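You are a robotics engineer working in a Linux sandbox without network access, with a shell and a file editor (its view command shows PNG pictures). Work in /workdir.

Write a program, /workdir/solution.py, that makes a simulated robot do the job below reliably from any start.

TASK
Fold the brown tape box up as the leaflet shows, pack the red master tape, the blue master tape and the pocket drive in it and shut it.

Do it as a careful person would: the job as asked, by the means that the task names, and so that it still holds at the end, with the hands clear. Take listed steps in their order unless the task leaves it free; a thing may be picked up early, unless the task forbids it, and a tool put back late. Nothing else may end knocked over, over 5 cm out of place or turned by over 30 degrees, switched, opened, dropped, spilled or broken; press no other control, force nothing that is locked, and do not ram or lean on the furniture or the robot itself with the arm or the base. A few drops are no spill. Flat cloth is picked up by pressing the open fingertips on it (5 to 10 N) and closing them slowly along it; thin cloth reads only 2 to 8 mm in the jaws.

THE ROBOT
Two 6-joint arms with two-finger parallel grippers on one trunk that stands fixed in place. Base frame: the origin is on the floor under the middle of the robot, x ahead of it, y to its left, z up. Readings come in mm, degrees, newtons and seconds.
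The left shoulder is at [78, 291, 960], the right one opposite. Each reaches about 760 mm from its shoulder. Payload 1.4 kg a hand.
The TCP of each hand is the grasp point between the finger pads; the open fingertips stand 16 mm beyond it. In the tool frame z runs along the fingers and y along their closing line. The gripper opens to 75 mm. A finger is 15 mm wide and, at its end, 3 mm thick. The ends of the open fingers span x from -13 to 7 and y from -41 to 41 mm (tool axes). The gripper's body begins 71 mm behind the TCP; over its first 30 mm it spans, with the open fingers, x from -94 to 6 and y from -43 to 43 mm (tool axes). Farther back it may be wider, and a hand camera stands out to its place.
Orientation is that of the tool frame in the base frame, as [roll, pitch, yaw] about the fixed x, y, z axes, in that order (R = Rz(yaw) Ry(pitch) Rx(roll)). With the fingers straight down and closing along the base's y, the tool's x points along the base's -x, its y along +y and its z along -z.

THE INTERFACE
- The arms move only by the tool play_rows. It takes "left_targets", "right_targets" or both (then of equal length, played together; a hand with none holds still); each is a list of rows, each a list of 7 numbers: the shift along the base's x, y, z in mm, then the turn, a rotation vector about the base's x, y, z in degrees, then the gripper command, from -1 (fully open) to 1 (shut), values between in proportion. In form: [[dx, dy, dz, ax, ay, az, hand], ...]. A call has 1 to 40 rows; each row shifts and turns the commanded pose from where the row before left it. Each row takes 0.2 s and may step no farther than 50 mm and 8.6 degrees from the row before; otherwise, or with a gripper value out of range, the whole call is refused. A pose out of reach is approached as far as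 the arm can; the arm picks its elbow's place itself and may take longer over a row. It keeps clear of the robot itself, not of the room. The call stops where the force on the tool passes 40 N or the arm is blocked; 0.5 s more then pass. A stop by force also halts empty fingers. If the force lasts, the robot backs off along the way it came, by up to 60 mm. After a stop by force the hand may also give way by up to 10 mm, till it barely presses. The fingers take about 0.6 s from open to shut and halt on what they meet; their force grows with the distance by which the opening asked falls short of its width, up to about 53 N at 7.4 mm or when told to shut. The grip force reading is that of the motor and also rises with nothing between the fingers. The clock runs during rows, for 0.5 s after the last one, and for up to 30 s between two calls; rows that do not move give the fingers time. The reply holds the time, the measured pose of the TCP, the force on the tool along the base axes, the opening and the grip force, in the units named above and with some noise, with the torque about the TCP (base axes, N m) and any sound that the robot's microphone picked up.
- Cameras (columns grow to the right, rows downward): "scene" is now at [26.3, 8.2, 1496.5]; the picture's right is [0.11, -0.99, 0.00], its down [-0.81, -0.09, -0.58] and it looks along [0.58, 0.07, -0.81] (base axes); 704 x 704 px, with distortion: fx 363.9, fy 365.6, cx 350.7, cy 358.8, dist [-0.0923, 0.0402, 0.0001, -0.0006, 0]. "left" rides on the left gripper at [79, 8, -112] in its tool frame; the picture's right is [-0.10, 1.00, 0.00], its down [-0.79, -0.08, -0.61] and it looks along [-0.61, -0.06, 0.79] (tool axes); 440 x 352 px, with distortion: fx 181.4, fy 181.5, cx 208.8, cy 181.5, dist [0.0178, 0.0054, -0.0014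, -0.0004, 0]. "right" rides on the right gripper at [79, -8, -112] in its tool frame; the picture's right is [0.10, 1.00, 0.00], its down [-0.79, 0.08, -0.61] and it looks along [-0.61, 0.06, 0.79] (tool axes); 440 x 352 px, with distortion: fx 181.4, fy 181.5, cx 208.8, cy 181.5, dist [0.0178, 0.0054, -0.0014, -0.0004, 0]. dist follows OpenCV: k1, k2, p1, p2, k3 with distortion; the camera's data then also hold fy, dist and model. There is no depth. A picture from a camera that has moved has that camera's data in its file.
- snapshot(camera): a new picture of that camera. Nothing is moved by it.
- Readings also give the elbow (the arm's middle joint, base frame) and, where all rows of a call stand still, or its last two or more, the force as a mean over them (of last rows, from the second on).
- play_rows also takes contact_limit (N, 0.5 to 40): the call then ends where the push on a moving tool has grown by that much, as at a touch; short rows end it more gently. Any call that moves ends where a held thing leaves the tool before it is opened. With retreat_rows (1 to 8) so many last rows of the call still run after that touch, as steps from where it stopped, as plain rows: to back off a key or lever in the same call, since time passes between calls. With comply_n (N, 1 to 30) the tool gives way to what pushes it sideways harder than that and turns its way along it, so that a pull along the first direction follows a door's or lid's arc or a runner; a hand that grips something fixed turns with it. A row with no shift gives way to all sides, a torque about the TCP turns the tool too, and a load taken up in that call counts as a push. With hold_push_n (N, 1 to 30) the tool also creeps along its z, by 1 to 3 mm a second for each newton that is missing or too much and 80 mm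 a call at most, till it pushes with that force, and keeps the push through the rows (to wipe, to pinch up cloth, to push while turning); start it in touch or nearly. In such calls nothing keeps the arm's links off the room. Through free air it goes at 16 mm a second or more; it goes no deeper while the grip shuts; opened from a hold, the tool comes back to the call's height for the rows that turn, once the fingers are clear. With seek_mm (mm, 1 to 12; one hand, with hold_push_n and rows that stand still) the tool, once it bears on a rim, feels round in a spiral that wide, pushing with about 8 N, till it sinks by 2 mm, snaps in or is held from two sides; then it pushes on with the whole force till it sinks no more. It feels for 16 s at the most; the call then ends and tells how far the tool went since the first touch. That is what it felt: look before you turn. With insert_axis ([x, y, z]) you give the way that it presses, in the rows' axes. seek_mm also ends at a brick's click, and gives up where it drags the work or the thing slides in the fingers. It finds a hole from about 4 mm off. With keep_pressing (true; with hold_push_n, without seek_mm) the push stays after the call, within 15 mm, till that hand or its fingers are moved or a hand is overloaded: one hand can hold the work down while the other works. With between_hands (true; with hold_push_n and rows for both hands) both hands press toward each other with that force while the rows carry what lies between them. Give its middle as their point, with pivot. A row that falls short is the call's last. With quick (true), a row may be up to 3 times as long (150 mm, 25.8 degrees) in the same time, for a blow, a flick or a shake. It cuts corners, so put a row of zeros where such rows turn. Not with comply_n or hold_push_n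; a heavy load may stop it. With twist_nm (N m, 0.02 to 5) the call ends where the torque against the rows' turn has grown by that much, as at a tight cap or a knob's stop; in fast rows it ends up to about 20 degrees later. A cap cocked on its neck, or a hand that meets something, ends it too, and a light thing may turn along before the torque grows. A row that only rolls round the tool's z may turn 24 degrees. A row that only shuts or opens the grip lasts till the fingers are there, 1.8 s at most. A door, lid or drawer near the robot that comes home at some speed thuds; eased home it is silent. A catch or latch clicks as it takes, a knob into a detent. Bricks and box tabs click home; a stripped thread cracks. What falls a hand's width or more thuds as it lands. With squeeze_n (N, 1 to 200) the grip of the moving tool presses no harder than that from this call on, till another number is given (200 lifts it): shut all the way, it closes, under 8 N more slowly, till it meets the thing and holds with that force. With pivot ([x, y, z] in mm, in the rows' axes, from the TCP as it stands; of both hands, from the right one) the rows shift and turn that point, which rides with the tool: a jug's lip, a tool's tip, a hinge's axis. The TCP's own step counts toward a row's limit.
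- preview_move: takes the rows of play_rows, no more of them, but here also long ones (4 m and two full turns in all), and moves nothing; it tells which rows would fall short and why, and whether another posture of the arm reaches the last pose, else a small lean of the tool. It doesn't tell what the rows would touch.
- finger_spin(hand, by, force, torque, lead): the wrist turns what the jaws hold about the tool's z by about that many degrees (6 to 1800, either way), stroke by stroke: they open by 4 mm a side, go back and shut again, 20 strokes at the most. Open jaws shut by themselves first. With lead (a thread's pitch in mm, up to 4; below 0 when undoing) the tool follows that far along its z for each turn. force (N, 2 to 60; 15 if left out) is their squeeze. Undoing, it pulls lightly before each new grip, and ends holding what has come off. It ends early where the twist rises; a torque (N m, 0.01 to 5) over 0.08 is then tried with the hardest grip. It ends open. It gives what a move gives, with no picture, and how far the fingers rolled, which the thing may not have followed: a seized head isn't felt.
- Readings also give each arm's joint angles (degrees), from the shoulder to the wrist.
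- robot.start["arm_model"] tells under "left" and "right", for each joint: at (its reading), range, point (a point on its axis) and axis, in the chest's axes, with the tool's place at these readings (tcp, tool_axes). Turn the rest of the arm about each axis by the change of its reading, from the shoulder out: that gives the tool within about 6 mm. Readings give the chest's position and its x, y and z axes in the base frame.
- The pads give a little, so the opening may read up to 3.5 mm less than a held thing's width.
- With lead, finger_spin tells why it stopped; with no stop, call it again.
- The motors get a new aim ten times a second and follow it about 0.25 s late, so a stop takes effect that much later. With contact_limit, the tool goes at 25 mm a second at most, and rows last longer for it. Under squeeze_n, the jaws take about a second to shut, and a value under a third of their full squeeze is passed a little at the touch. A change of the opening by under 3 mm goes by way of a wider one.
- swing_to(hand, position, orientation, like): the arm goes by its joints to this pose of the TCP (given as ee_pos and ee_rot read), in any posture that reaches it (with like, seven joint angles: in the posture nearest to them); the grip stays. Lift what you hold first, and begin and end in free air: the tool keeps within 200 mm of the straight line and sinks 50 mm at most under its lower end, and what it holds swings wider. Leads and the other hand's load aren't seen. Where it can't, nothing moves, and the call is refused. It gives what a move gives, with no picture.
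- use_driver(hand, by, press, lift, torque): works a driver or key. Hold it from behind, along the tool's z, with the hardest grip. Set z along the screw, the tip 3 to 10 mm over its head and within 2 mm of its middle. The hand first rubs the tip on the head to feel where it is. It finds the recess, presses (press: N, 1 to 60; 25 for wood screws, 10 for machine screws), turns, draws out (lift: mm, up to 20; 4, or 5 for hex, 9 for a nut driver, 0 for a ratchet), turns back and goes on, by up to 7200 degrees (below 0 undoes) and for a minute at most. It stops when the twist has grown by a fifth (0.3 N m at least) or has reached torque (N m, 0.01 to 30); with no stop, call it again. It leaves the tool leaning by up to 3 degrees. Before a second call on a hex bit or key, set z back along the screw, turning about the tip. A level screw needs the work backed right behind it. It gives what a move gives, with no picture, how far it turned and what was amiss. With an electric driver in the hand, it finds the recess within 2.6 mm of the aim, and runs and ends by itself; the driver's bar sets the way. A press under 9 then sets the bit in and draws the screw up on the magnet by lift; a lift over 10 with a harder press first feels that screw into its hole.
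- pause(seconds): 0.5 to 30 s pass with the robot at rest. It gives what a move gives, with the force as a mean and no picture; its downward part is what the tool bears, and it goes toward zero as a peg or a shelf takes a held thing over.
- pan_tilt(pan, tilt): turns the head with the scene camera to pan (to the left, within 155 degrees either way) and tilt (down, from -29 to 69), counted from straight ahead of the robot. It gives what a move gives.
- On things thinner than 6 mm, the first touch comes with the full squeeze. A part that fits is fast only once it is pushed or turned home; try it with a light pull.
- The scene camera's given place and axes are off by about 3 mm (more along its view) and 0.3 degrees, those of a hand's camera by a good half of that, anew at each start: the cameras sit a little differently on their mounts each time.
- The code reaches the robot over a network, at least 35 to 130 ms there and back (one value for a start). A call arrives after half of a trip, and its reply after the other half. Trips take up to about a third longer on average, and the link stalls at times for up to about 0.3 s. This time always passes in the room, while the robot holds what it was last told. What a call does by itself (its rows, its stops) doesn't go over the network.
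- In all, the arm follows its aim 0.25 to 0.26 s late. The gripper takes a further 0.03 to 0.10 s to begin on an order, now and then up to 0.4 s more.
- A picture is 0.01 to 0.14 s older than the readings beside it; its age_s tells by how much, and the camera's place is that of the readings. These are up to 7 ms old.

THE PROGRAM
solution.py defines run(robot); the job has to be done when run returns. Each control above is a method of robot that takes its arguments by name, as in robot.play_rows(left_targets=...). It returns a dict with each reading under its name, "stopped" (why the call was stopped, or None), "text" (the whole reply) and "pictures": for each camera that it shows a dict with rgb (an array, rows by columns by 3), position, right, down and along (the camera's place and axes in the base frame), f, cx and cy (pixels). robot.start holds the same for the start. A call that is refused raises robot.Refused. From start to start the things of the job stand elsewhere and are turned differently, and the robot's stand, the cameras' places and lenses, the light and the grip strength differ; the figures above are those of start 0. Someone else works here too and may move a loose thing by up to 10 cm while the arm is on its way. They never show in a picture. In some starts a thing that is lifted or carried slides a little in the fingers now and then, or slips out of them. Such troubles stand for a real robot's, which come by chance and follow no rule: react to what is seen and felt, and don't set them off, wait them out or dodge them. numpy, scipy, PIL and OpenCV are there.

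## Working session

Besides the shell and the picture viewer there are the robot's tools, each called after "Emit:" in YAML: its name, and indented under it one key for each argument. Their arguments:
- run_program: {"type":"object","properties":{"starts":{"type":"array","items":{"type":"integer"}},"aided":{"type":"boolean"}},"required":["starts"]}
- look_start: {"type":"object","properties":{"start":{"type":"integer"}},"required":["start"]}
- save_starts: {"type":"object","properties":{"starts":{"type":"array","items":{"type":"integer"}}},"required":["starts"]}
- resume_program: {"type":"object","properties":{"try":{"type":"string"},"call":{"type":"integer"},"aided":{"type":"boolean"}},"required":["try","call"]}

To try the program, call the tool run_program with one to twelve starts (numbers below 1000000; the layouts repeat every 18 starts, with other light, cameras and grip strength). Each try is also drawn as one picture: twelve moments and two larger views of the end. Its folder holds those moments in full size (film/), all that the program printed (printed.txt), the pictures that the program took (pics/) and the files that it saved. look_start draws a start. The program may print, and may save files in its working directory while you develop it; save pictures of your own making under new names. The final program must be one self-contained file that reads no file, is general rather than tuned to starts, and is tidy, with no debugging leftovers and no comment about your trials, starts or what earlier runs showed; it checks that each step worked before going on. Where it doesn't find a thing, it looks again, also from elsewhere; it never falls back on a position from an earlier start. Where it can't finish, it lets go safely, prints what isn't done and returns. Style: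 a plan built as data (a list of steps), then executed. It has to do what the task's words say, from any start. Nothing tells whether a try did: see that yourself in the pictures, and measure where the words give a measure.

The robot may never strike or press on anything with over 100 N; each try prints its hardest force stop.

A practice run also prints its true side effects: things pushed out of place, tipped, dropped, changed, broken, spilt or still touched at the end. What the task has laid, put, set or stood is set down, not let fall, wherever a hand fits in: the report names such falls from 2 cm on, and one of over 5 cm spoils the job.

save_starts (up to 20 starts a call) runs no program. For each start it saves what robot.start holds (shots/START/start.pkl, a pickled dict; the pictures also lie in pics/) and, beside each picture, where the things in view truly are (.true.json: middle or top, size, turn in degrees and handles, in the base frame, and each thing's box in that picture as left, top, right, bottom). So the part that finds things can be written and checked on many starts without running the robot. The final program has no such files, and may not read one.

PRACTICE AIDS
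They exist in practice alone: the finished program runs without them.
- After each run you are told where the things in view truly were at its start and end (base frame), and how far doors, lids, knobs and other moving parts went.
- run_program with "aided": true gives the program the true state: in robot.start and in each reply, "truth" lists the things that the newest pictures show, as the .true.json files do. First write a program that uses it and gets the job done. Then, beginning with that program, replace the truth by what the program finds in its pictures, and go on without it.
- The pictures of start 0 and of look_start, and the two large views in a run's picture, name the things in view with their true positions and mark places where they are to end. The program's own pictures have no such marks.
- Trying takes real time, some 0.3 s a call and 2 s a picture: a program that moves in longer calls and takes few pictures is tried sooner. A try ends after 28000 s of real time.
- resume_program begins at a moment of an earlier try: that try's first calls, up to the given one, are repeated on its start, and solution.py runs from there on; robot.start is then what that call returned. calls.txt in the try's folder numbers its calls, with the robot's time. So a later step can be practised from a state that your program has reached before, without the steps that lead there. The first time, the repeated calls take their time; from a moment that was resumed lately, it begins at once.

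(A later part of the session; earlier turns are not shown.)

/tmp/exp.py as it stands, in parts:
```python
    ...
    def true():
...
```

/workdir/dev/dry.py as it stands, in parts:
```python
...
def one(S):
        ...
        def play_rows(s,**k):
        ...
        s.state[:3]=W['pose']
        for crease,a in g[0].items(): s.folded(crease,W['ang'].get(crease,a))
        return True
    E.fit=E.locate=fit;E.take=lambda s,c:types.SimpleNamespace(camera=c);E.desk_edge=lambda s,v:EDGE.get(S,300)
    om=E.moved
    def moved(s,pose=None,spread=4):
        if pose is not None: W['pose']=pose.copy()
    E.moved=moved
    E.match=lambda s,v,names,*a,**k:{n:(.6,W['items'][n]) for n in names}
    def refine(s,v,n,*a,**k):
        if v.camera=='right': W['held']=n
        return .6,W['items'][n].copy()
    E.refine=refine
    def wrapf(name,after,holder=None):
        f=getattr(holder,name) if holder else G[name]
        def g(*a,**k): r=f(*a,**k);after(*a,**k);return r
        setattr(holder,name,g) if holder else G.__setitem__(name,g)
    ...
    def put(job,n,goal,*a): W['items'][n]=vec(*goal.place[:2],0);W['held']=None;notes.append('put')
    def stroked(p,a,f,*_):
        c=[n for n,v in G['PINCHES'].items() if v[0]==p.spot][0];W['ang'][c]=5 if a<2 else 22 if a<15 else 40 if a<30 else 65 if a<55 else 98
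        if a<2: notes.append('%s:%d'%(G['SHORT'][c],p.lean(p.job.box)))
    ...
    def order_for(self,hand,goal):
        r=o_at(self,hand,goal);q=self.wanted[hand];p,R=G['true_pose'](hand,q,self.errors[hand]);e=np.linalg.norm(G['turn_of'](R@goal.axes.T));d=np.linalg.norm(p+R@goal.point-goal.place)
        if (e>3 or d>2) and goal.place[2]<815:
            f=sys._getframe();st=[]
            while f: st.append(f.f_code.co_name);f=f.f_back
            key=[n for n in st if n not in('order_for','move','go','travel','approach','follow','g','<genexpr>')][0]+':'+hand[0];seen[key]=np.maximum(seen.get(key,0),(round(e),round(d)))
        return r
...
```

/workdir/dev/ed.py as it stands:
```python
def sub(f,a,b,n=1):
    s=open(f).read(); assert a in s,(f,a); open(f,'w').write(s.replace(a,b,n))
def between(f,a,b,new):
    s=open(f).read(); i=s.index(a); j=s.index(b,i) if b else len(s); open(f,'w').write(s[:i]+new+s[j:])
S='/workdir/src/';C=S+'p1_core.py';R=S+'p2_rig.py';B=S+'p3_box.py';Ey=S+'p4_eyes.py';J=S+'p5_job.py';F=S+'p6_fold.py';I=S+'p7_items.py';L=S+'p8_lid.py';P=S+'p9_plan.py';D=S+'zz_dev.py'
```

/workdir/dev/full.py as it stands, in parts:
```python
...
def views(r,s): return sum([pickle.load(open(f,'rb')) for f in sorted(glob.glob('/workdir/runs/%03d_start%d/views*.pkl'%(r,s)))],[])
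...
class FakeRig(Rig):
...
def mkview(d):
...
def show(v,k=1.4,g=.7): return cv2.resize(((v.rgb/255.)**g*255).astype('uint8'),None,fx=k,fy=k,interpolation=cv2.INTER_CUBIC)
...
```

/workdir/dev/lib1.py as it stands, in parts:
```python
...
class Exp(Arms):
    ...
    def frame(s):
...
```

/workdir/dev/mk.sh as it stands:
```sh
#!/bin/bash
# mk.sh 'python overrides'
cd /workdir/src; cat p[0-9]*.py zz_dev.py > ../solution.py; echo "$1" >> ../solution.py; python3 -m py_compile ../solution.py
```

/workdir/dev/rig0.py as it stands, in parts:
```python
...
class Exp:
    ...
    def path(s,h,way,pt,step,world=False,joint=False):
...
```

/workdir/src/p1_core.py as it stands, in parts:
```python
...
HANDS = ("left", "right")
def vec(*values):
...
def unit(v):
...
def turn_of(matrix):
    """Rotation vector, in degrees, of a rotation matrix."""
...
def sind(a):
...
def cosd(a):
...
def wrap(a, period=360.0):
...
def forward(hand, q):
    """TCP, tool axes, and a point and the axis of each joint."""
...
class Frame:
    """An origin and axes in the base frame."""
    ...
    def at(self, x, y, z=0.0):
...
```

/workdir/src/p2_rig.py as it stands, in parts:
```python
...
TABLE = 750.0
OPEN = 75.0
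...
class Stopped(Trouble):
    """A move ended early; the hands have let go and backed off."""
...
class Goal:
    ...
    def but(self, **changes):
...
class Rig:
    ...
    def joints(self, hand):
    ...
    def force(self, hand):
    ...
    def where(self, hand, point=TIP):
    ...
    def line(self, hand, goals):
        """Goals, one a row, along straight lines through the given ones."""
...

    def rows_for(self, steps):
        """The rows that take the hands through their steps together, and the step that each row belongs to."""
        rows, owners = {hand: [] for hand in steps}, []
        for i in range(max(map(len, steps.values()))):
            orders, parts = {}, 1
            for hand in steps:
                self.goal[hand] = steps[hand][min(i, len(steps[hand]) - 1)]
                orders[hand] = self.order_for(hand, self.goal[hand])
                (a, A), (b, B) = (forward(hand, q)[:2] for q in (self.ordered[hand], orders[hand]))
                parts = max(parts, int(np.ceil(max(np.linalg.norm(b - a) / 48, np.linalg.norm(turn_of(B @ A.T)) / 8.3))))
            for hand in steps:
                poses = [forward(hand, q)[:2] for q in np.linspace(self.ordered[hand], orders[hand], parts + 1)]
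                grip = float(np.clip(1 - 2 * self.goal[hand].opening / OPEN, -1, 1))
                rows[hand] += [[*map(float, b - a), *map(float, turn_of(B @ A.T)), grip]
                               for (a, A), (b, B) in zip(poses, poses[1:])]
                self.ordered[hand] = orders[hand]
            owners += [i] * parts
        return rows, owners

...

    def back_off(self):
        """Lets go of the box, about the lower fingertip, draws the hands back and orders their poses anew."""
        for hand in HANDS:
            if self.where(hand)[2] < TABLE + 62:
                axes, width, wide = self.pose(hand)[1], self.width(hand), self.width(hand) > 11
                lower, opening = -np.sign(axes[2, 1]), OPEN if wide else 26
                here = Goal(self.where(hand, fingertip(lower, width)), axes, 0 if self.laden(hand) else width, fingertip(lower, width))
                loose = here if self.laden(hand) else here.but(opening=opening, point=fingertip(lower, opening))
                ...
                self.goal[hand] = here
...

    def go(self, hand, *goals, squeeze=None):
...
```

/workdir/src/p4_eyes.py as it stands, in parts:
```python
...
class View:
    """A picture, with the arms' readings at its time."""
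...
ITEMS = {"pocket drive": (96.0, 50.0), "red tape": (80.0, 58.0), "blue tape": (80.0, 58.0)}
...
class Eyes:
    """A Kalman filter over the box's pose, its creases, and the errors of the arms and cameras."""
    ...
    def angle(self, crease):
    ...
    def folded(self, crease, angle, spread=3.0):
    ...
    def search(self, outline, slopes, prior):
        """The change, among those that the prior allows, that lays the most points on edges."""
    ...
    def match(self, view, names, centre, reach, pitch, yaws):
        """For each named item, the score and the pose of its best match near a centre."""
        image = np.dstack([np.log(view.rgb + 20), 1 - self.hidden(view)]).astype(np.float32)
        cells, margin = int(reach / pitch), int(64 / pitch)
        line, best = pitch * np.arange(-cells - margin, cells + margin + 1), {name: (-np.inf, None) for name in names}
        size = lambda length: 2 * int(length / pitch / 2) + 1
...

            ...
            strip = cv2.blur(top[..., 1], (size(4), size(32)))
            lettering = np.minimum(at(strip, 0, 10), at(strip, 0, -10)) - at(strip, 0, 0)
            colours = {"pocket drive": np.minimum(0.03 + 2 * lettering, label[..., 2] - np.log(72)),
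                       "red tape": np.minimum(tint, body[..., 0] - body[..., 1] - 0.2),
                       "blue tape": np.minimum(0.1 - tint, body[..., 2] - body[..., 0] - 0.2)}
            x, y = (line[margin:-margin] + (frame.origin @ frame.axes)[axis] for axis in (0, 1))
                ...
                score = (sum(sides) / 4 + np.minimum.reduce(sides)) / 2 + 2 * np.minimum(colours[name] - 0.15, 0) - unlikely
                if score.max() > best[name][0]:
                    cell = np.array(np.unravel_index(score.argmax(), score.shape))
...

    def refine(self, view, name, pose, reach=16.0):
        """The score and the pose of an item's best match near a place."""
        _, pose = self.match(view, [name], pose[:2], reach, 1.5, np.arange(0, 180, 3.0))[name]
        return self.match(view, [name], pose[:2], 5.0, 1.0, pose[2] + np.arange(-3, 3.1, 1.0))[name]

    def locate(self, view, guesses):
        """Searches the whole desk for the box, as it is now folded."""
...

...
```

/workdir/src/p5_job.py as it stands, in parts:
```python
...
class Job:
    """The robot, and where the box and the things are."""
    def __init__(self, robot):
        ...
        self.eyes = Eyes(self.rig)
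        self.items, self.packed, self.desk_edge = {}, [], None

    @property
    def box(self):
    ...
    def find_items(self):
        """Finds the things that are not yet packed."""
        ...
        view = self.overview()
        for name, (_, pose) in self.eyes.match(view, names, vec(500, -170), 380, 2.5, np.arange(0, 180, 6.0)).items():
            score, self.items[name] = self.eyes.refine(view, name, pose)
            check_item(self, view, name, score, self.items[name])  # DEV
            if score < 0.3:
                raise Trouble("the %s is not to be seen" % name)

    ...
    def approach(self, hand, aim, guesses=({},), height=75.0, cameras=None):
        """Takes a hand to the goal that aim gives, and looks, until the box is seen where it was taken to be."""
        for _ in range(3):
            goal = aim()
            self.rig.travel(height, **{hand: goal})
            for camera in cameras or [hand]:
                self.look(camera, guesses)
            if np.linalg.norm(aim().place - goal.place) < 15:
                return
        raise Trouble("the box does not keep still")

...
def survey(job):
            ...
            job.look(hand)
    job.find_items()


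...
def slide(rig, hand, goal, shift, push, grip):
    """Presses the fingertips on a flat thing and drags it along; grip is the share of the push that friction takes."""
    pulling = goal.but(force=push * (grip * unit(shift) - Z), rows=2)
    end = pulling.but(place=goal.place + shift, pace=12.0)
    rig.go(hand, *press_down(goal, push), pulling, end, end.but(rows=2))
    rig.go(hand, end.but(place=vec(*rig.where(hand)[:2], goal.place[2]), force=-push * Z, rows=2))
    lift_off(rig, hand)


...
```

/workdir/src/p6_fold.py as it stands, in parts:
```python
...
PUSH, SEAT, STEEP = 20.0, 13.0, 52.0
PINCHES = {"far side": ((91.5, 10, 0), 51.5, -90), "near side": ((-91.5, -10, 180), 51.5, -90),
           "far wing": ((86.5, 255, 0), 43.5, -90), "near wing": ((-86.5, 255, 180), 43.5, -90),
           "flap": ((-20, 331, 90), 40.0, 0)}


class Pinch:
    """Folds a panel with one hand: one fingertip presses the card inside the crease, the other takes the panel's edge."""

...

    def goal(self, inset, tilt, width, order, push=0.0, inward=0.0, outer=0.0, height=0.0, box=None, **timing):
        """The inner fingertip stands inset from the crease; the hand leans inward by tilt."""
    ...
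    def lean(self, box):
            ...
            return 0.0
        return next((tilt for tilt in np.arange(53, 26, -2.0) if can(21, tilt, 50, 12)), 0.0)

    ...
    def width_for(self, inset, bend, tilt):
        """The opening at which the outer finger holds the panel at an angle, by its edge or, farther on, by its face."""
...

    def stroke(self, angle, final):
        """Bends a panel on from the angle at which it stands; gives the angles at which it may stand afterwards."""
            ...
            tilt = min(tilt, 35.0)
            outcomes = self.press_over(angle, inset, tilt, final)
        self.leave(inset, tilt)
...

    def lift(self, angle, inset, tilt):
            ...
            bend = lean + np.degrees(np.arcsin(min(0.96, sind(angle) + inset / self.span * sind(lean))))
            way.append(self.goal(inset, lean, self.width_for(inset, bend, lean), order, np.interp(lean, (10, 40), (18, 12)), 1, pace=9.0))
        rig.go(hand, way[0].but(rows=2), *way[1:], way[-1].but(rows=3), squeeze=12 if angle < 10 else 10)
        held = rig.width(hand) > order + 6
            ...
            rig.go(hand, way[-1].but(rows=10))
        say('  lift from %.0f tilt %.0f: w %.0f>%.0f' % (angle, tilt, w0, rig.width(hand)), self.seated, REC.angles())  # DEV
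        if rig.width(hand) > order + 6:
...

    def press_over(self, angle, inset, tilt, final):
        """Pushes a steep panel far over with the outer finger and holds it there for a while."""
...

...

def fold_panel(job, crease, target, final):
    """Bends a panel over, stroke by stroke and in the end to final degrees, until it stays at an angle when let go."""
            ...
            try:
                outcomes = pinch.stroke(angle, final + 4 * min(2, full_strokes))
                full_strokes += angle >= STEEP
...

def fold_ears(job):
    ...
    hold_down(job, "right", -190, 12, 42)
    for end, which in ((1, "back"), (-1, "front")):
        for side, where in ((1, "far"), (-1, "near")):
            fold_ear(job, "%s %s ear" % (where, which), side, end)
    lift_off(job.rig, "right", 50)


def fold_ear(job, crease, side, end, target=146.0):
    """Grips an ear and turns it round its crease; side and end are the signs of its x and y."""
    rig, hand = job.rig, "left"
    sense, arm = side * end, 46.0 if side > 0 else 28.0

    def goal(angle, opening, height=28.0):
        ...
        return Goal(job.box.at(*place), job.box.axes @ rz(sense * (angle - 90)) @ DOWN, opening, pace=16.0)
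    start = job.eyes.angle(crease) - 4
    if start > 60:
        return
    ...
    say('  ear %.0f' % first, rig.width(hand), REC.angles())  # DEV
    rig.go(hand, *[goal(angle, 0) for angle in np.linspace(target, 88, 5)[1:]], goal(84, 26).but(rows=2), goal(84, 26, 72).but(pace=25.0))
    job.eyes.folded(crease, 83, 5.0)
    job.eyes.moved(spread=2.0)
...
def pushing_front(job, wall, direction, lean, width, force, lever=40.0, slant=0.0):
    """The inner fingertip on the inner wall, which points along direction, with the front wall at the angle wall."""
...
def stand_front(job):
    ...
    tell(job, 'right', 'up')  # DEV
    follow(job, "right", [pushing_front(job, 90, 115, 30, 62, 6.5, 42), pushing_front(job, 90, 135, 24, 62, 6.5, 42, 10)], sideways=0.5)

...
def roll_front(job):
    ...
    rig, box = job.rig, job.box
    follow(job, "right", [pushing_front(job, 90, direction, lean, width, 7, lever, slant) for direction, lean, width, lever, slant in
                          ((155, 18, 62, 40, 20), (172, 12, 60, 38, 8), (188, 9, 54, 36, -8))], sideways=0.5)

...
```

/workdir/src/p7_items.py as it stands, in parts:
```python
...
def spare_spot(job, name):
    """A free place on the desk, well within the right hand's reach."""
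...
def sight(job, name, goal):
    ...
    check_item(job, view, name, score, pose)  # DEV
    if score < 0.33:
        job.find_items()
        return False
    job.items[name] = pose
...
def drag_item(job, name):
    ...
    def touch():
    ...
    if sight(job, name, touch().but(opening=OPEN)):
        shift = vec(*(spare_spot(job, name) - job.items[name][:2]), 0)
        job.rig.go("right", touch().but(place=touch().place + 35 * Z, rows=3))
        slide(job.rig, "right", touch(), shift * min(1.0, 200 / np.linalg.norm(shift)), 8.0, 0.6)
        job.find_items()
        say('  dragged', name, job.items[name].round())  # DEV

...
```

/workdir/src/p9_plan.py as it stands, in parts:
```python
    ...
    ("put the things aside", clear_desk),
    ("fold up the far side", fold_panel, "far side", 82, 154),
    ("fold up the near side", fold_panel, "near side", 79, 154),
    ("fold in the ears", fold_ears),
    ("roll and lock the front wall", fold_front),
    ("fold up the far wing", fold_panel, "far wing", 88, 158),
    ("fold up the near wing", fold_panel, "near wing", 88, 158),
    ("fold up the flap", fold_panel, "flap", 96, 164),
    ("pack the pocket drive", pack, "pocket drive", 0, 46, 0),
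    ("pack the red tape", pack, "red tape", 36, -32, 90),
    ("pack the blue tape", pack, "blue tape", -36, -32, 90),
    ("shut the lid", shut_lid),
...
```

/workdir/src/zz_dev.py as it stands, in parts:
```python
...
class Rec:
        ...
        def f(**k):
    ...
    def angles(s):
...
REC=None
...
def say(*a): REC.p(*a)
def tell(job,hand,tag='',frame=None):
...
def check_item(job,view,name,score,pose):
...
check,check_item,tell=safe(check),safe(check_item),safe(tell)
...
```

```bash
cd /workdir; python3 - <<'EOF'
exec(open('dev/ed.py').read())
between(R,'    def rows_for','    def back_off','''    def orders_for(self, steps):
        """For each row that takes the hands through their steps together: its step, and each hand's joint angles and opening."""
        rows = []
        for i in range(max(map(len, steps.values()))):
            before, parts = dict(self.ordered), 1
            for hand in steps:
                self.goal[hand] = steps[hand][min(i, len(steps[hand]) - 1)]
                self.ordered[hand] = self.order_for(hand, self.goal[hand])
                (a, A), (b, B) = (forward(hand, q[hand])[:2] for q in (before, self.ordered))
                parts = max(parts, int(np.ceil(max(np.linalg.norm(b - a) / 48, np.linalg.norm(turn_of(B @ A.T)) / 8.3))))
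            rows += [(i, {hand: (before[hand] + (self.ordered[hand] - before[hand]) * part / parts, self.goal[hand].opening)
                          for hand in steps}) for part in range(1, parts + 1)]
        return rows

    def play(self, steps, squeeze):
        """Plays steps; after an early end it gives the reason and the steps that are left."""
        poses = {hand: forward(hand, self.ordered[hand])[:2] for hand in steps}
        rows = self.orders_for(steps)
        for first in range(0, len(rows), 40):
            chunk, options = rows[first:first + 40], {} if squeeze is None else {"squeeze_n": squeeze}
            for _, orders in chunk:
                for hand, (q, opening) in orders.items():
                    (a, A), (b, B) = poses[hand], forward(hand, q)[:2]
                    grip, poses[hand] = np.clip(1 - 2 * opening / OPEN, -1, 1), (b, B)
                    options.setdefault(hand + "_targets", []).append(np.r_[b - a, turn_of(B @ A.T), grip].tolist())
            self.reading = self.robot.play_rows(**options)
            self.clicks += str(self.reading.get("heard")).count("click")
            why = self.reading["stopped"] or next((text for key, text in self.reading.items() if "reach" in key and text), None)
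            if why:
                number = re.search(r"row (\\d+)", str(why))
                step, orders = chunk[min(int(number[1]), len(chunk)) - 1 if number else 0]
                self.ordered.update({hand: self.joints(hand) for hand in HANDS} if self.reading["stopped"] else
                                    {hand: q for hand, (q, _) in orders.items()})
                return str(why), {hand: steps.get(hand, [])[step:] or [self.goal[hand]] for hand in HANDS}
        return None, None

    def move(self, squeeze=None, **ways):
        """Takes the hands through their lists of goals, together.

        Card that leaves the jaws is no reason to stop, and a hand that presses on something is meant to be blocked.
        """
        steps = {hand: self.line(hand, goals) for hand, goals in ways.items()}
        for _ in range(4):
            why, steps = self.play(steps, squeeze)
            if not why:
                return
            pressing = any(np.linalg.norm(left[0].force) > 8 for left in steps.values())
            say('  (%s)' % why[30:60].strip())  # DEV
            if "blocked" in why and pressing:
                if max(map(len, steps.values())) == 1:
                    return
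            elif self.carrying or "left the tool" not in why:
                break
        self.back_off()
        raise Stopped("a move was stopped: " + why)

''')
# pinch
between(F,'PINCHES = ','class Pinch','''PINCHES = {"far side": ((91.5, 10, 0), 51.5, -90), "near side": ((-91.5, -10, 180), 51.5, -90),
           "far wing": ((86.5, 255, 0), 43.5, -90), "near wing": ((-86.5, 255, 180), 43.5, -90),
           "flap": ((-20, 331, 90), 40.0, 0)}


''')
sub(F,'''if can(21, tilt, 50, 12)), 0.0)''','''if can(21, tilt, 50, 12) and can(50, min(tilt, 35), 30, PUSH + 2)), 0.0)''')
sub(F,'''    def stroke(self, angle, final):''','''    def stroke(self, angle, final, press):''')
sub(F,'''outcomes = self.press_over(angle, inset, tilt, final)''','''outcomes = self.press_over(angle, inset, tilt, final, press)''')
sub(F,'np.interp(lean, (10, 40), (18, 12)), 1, pace=9.0))','np.interp(lean, (10, 40), (18, 12)), 1, pace=6.8))')
sub(F,'''        say('  lift from''','''        rig.goal[hand] = self.goal(inset, tilt, rig.width(hand), rig.width(hand), 10)
        say('  lift from''')
between(F,'    def press_over','def fold_panel','''    def press_over(self, angle, inset, tilt, final, press):
        """Pushes a steep panel over to final degrees with the outer finger, which may then press it on down by itself."""
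        rig, hand, way = self.rig, self.hand, []
        for bend in np.r_[np.linspace(angle + 10, 75 + tilt, 5), np.linspace(90 + tilt, final, 4)]:
            lean = np.clip(bend - 65, 0, tilt)
            width = min(OPEN, self.width_for(inset, bend, lean))
            way.append(self.goal(inset, lean, width, width - 1, PUSH - 2, 4, pace=7.0))
        for bend, lean in ((146, 20), (154, 10), (160, 2))[:3 * bool(press)]:
            x, z = (0.65 * self.span * vec(cosd(bend), sind(bend)) - width * vec(cosd(lean), sind(lean))) + (0, 3)
            way.append(self.goal(-x, lean, width, width, 0, 0.25 * press, press, z, pace=7.0, rows=3))
        rig.go(hand, *way)
        rig.go(hand, way[-1].but(rows=22))
        say('  over from %.0f w %.0f/%.0f' % (angle, rig.width(hand), way[-1].opening), rig.force(hand).round(), REC.angles())  # DEV
        return vec(max(angle, 82), angle, 95)

    def leave(self, inset, tilt):
        """Opens the jaws as the hand comes upright, so that the panel springs back freely."""
        self.rig.go(self.hand, self.goal(inset, tilt / 2, OPEN, OPEN, 6.0, rows=6, pace=11.0),
                    self.goal(inset, 0, OPEN, OPEN, rows=2, pace=14.0), self.goal(inset, -3, OPEN, OPEN, height=9),
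                    self.goal(inset, -3, OPEN, OPEN, height=72), squeeze=200)


''')
sub(F,'def fold_panel(job, crease, target, final):','def fold_panel(job, crease, target, final, press):')
sub(F,'pinch.stroke(angle, final + 4 * min(2, full_strokes))','pinch.stroke(angle, final + 3 * min(2, full_strokes), press)')
sub(P,'"far side", 82, 154','"far side", 83, 136, 20');sub(P,'"near side", 79, 154','"near side", 81, 136, 20')
sub(P,'"far wing", 88, 158','"far wing", 85, 158, 0');sub(P,'"near wing", 88, 158','"near wing", 85, 158, 0');sub(P,'"flap", 96, 164','"flap", 98, 138, 15')
sub(P,'"red tape", 36, -32','"red tape", 36, -28');sub(P,'"blue tape", -36, -32','"blue tape", -36, -28');sub(P,'"pocket drive", 0, 46','"pocket drive", 0, 49')
# ears
sub(F,'''    for end, which in ((1, "back"), (-1, "front")):''','''    for end, which, target in ((1, "back", 164), (-1, "front", 152)):''')
sub(F,'side, end)\n    lift_off','side, end, target)\n    lift_off')
sub(F,'side, end, target=146.0):','side, end, target):')
sub(F,'sense, arm = side * end, 46.0 if side > 0 else 28.0','sense, arm = side * end, 46.0 if side > 0 or end > 0 else 34.0')
sub(F,'''np.linspace(target, 88, 5)[1:]], goal(84, 26).but(rows=2), goal(84, 26, 72).but(pace=25.0))
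    job.eyes.folded(crease, 83, 5.0)''','''np.linspace(target, rest + 4, 5)[1:]], goal(rest, 26).but(rows=2), goal(rest, 26, 72).but(pace=25.0))
    job.eyes.folded(crease, rest, 5.0)''')
sub(F,'''    start = job.eyes.angle(crease) - 4
''','''    start, rest = job.eyes.angle(crease) - 4, 0.63 * (target - 15)
''')
# front: a shorter lever
sub(F,'''[pushing_front(job, 90, direction, lean, width, 7, lever, slant) for direction, lean, width, lever, slant in
                          ((155, 18, 62, 40, 20), (172, 12, 60, 38, 8), (188, 9, 54, 36, -8))]''','''[pushing_front(job, 90, direction, lean, width, 8, lever, slant) for direction, lean, width, lever, slant in
                          ((155, 18, 56, 30, 20), (172, 12, 54, 29, 8), (188, 9, 52, 32, -8))]''')
sub(F,'pushing_front(job, 90, 115, 30, 62, 6.5, 42), pushing_front(job, 90, 135, 24, 62, 6.5, 42, 10)','pushing_front(job, 90, 115, 30, 62, 6.5, 36), pushing_front(job, 90, 135, 24, 60, 7.5, 32, 10)')
# drag
between(I,'''        shift = vec(*(spare_spot(job, name)''','''        job.find_items()
        say('  dragged''','''        shift = vec(*(spare_spot(job, name) - job.items[name][:2]), 0)
        start = touch().but(place=touch().place - 8 * unit(shift))
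        job.rig.go("right", start.but(place=start.place + 35 * Z, rows=3))
        slide(job.rig, "right", start, shift * min(1.0, 150 / np.linalg.norm(shift)), 15.0, 0.45)
''')
sub(J,'''end, end.but(rows=2))
''','''end, end.but(rows=2))
    tell(JOB, hand, 'slid', Frame(vec(0, 0, TABLE), np.eye(3)))  # DEV
''')
sub(J,'pace=12.0)\n    rig.go(hand, *press_down','pace=9.0)\n    rig.go(hand, *press_down')
sub('dev/dry.py',"def stroked(p,a,f,*_)","def stroked(p,a,*_)")
sub('dev/dry.py',"'order_for','move'","'order_for','orders_for','play','move'")
EOF
dev/mk.sh 'OVERRIDE=2;ATTEMPTS=2'; python3 dev/dry.py 0 9 17 8 12 2>&1 | cut -c1-320
```

```text
0  898 drag drag drag dragbox fS:53 nS:45 fW:53 nW:43 fl:53 put put put {'shut_lid:l': [3, 0]}
9  836 drag put fS:53 nS:45 fW:53 nW:45 fl:53 put put put {'roll_front:r': [4, 0], 'shut_lid:l': [3, 0]}
17  865 drag drag dragbox fS:53 nS:29 fW:53 nW:31 fl:53 put put put {'roll_front:r': [3, 0], 'set_down:r': [5, 0], 'shut_lid:l': [5, 0]}
8  871 drag put drag fS:53 nS:45 fW:53 nW:45 fl:53 put put put {'roll_front:r': [3, 0], 'shut_lid:l': [3, 0]}
12  811 fS:53 nS:45 fW:53 nW:45 fl:53 put put put {'roll_front:r': [3, 0], 'shut_lid:l': [3, 0]}
```

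```bash
cd /workdir; cat > /tmp/v.py <<'EOF'
import sys;sys.path.insert(0,'/workdir/dev')
from full import *
V=views(51,53);d=[d for d in V if d.get('item') and d['cam']=='scene' and d['n']>500][:3]
v=mkview(d[0]);E=Eyes(FakeRig());E.state[:]=d[0]['state']
for x in d: print(x['item'],x['score'],x['pose'])
print([(t['name'],t['centre'],t['yaw']) for t in d[0]['items']])
t=[t for t in d[0]['items'] if 'drive' in t['name']][0]
print('at truth',E.refine(v,'pocket drive',vec(*t['centre'][:2],0)))
im=show(v,2.5)[int(230*2.5):int(480*2.5),int(330*2.5):int(680*2.5)];cv2.imwrite('/workdir/pics/a.png',im[:,:,::-1])
EOF
python3 /tmp/v.py
```

```text
pocket drive 0.46386969089508057 [ 480.1 -399.6  121. ]
red tape 0.5900863409042358 [ 407.2 -365.6  100. ]
blue tape 0.4658399820327759 [ 485.4 -411.4  110. ]
[('master tape', [403.0, -360.0, 758.0], -82.0), ('master tape', [480.0, -405.0, 758.0], 119.0), ('pocket drive', [559.0, -208.0, 758.0], 107.0)]
at truth (0.025009878724813472, array([ 559.4, -205.1,  140. ]))
```

View /workdir/pics/a.png

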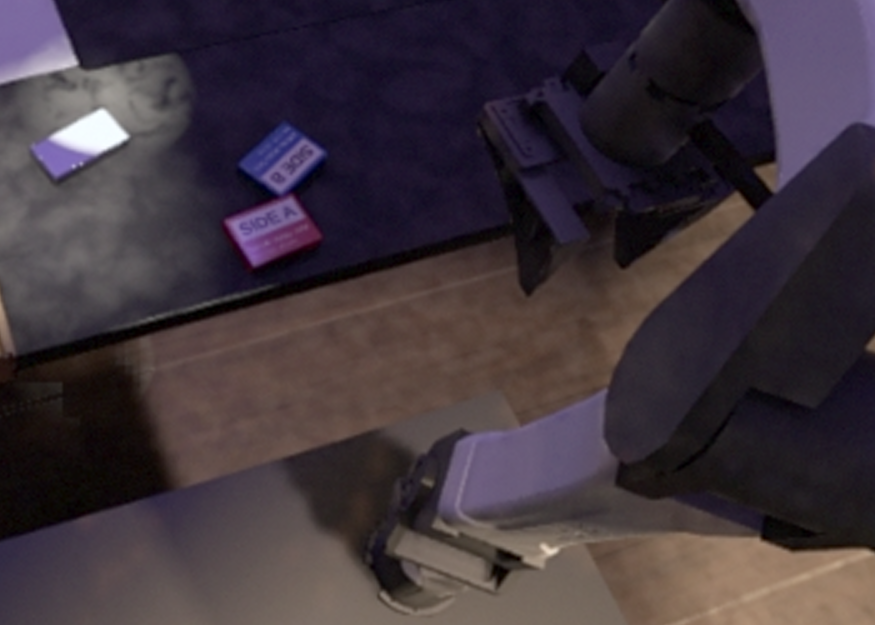

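```bash
cd /workdir; python3 - <<'EOF'
exec(open('dev/ed.py').read())
sub(Ey,'"""For each named item, the score and the pose of its best match near a centre."""','"""For each named item, the scores and the poses of its best matches near a centre."""')
sub(Ey,'{name: (-np.inf, None) for name in names}','{name: [] for name in names}')
sub(Ey,'''            lettering = np.minimum(at(strip, 0, 10), at(strip, 0, -10)) - at(strip, 0, 0)
''','''            lettering = np.minimum(at(strip, 0, 10), at(strip, 0, -10)) - at(strip, 0, 0)
            glare = at(cv2.blur((top[..., 1] > np.log(250)).astype(np.float32), (size(40), size(80))), 0, 0) > 0.15
            lettering = np.maximum(lettering, np.where(glare, 0.03, -0.01))
''')
between(Ey,'                if score.max() > best[name][0]:','    def refine','''                for _ in range(3):
                    cell = np.array(np.unravel_index(score.argmax(), score.shape))
                    best[name].append((float(score.max()), vec(*frame.at(*(pitch * (cell - cells)))[:2], yaw)))
                    score = cv2.circle(score, (int(cell[1]), int(cell[0])), int(40 / pitch), -9.0, -1)
        return {name: sorted(found, key=lambda match: -match[0]) for name, found in best.items()}

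''')
sub(Ey,'np.arange(0, 180, 3.0))[name]','np.arange(0, 180, 3.0))[name][0]')
sub(Ey,'np.arange(-3, 3.1, 1.0))[name]','np.arange(-3, 3.1, 1.0))[name][0]')
sub(Ey,'    def locate(','''    def items(self, view, names, known, misled):
        """The scores and poses of the named items in a view of the desk, given where they were and where they proved not to be."""
        matches, found = self.match(view, names, vec(500, -170), 380, 2.5, np.arange(0, 180, 6.0)), {}
        near = lambda pose, places, reach: any(np.linalg.norm(pose[:2] - place[:2]) < reach for place in places)
        for name in sorted(names, key=lambda name: "tape" not in name):
            def merit(match):
                score, pose = match
                return (score + 0.1 * near(pose, [known[name]] if name in known else [], 20) - 0.2 * near(pose, misled[name], 20)
                        - near(pose, [other for _, other in found.values()], 46))
            found[name] = self.refine(view, name, max(matches[name], key=merit)[1])
        return found

    def locate(''')
between(J,'        for name, (_, pose) in self.eyes.match','            if score < 0.3:','''        for name, (score, pose) in self.eyes.items(view, names, self.items, self.misled).items():
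            self.items[name] = pose
            check_item(self, view, name, score, self.items[name])  # DEV
''')
sub(J,'''        self.items, self.packed, self.desk_edge = {}, [], None
''','''        self.items, self.packed, self.desk_edge = {}, [], None
        self.misled = {name: [] for name in ITEMS}
''')
sub(I,'''    if score < 0.33:
        job.find_items()''','''    if score < 0.33:
        job.misled[name].append(expected)
        job.find_items()''')
sub('dev/dry.py',"E.match=lambda s,v,names,*a,**k:{n:(.6,W['items'][n]) for n in names}","E.items=lambda s,v,names,*a,**k:{n:(.6,W['items'][n].copy()) for n in names}")
EOF
cat > dev/its.py <<'EOF'
import sys;sys.path.insert(0,'/workdir/dev')
from full import *
import json
from multiprocessing import Pool
def err(name,pose,T):
    T=[t for t in T if ('drive' in t['name'])==('drive' in name)]
    if not T: return None
    t=min(T,key=lambda t:np.hypot(*(pose[:2]-t['centre'][:2])));return np.r_[pose[:2]-t['centre'][:2],wrap(pose[2]-t['yaw'],180)]
def line(tag,E,v,T,names=list(ITEMS)):
    F=E.items(v,names,{},{n:[] for n in ITEMS});o=[]
    for n,(s,p) in F.items():
        e=err(n,p,T)
        if e is not None and (s<.42 or np.abs(e).max()>13): o.append('%s %.2f %s %s'%(n,s,p.round(),e.round()))
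    return (tag,o)
def job(a):
    if a[0]=='shot':
        st=pickle.load(open('/workdir/shots/%d/start.pkl'%a[1],'rb'));j=Job(types.SimpleNamespace(start=st));v=View('scene',st['pictures']['scene'],j.rig)
        T=[t for t in json.load(open('/workdir/shots/%d/pics/000_scene.true.json'%a[1]))['things'] if 'tape' in t['name'] and 'box' not in t['name'] or 'drive' in t['name']]
        return [line(a,j.eyes,v,T)]
    V=[d for d in views(*a) if d.get('item') and d['cam']=='scene'];ns=sorted({d['n'] for d in V});out=[]
    for n in ns[:1]+ns[1::max(1,len(ns)//3)][:3]:
        D=[d for d in V if d['n']==n];E=Eyes(FakeRig());E.state[:]=D[0]['state'];out.append(line((a,n),E,mkview(D[0]),D[0]['items'],[d['item'] for d in D]))
    return out
if __name__=='__main__':
    A=[(int(r),int(s)) for r,s in (re.findall(r'\d+',f.split('/')[-2]) for f in sorted(glob.glob('/workdir/runs/%s_*/views00.pkl'%sys.argv[1])))]
    cv2.setNumThreads(1);n=0
    for out in Pool(2).imap(job,A):
        for tag,o in out:
            n+=1
            if o: print(tag,o)
    print(n,'views')
EOF
time python3 dev/its.py '05?'
```

```text
((51, 36), 26) ['pocket drive 0.45 [ 467. -302.   37.] [ 2. -2. 16.]']
28 views
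real	0m17.889s
user	0m33.651s
sys	0m0.975s
```

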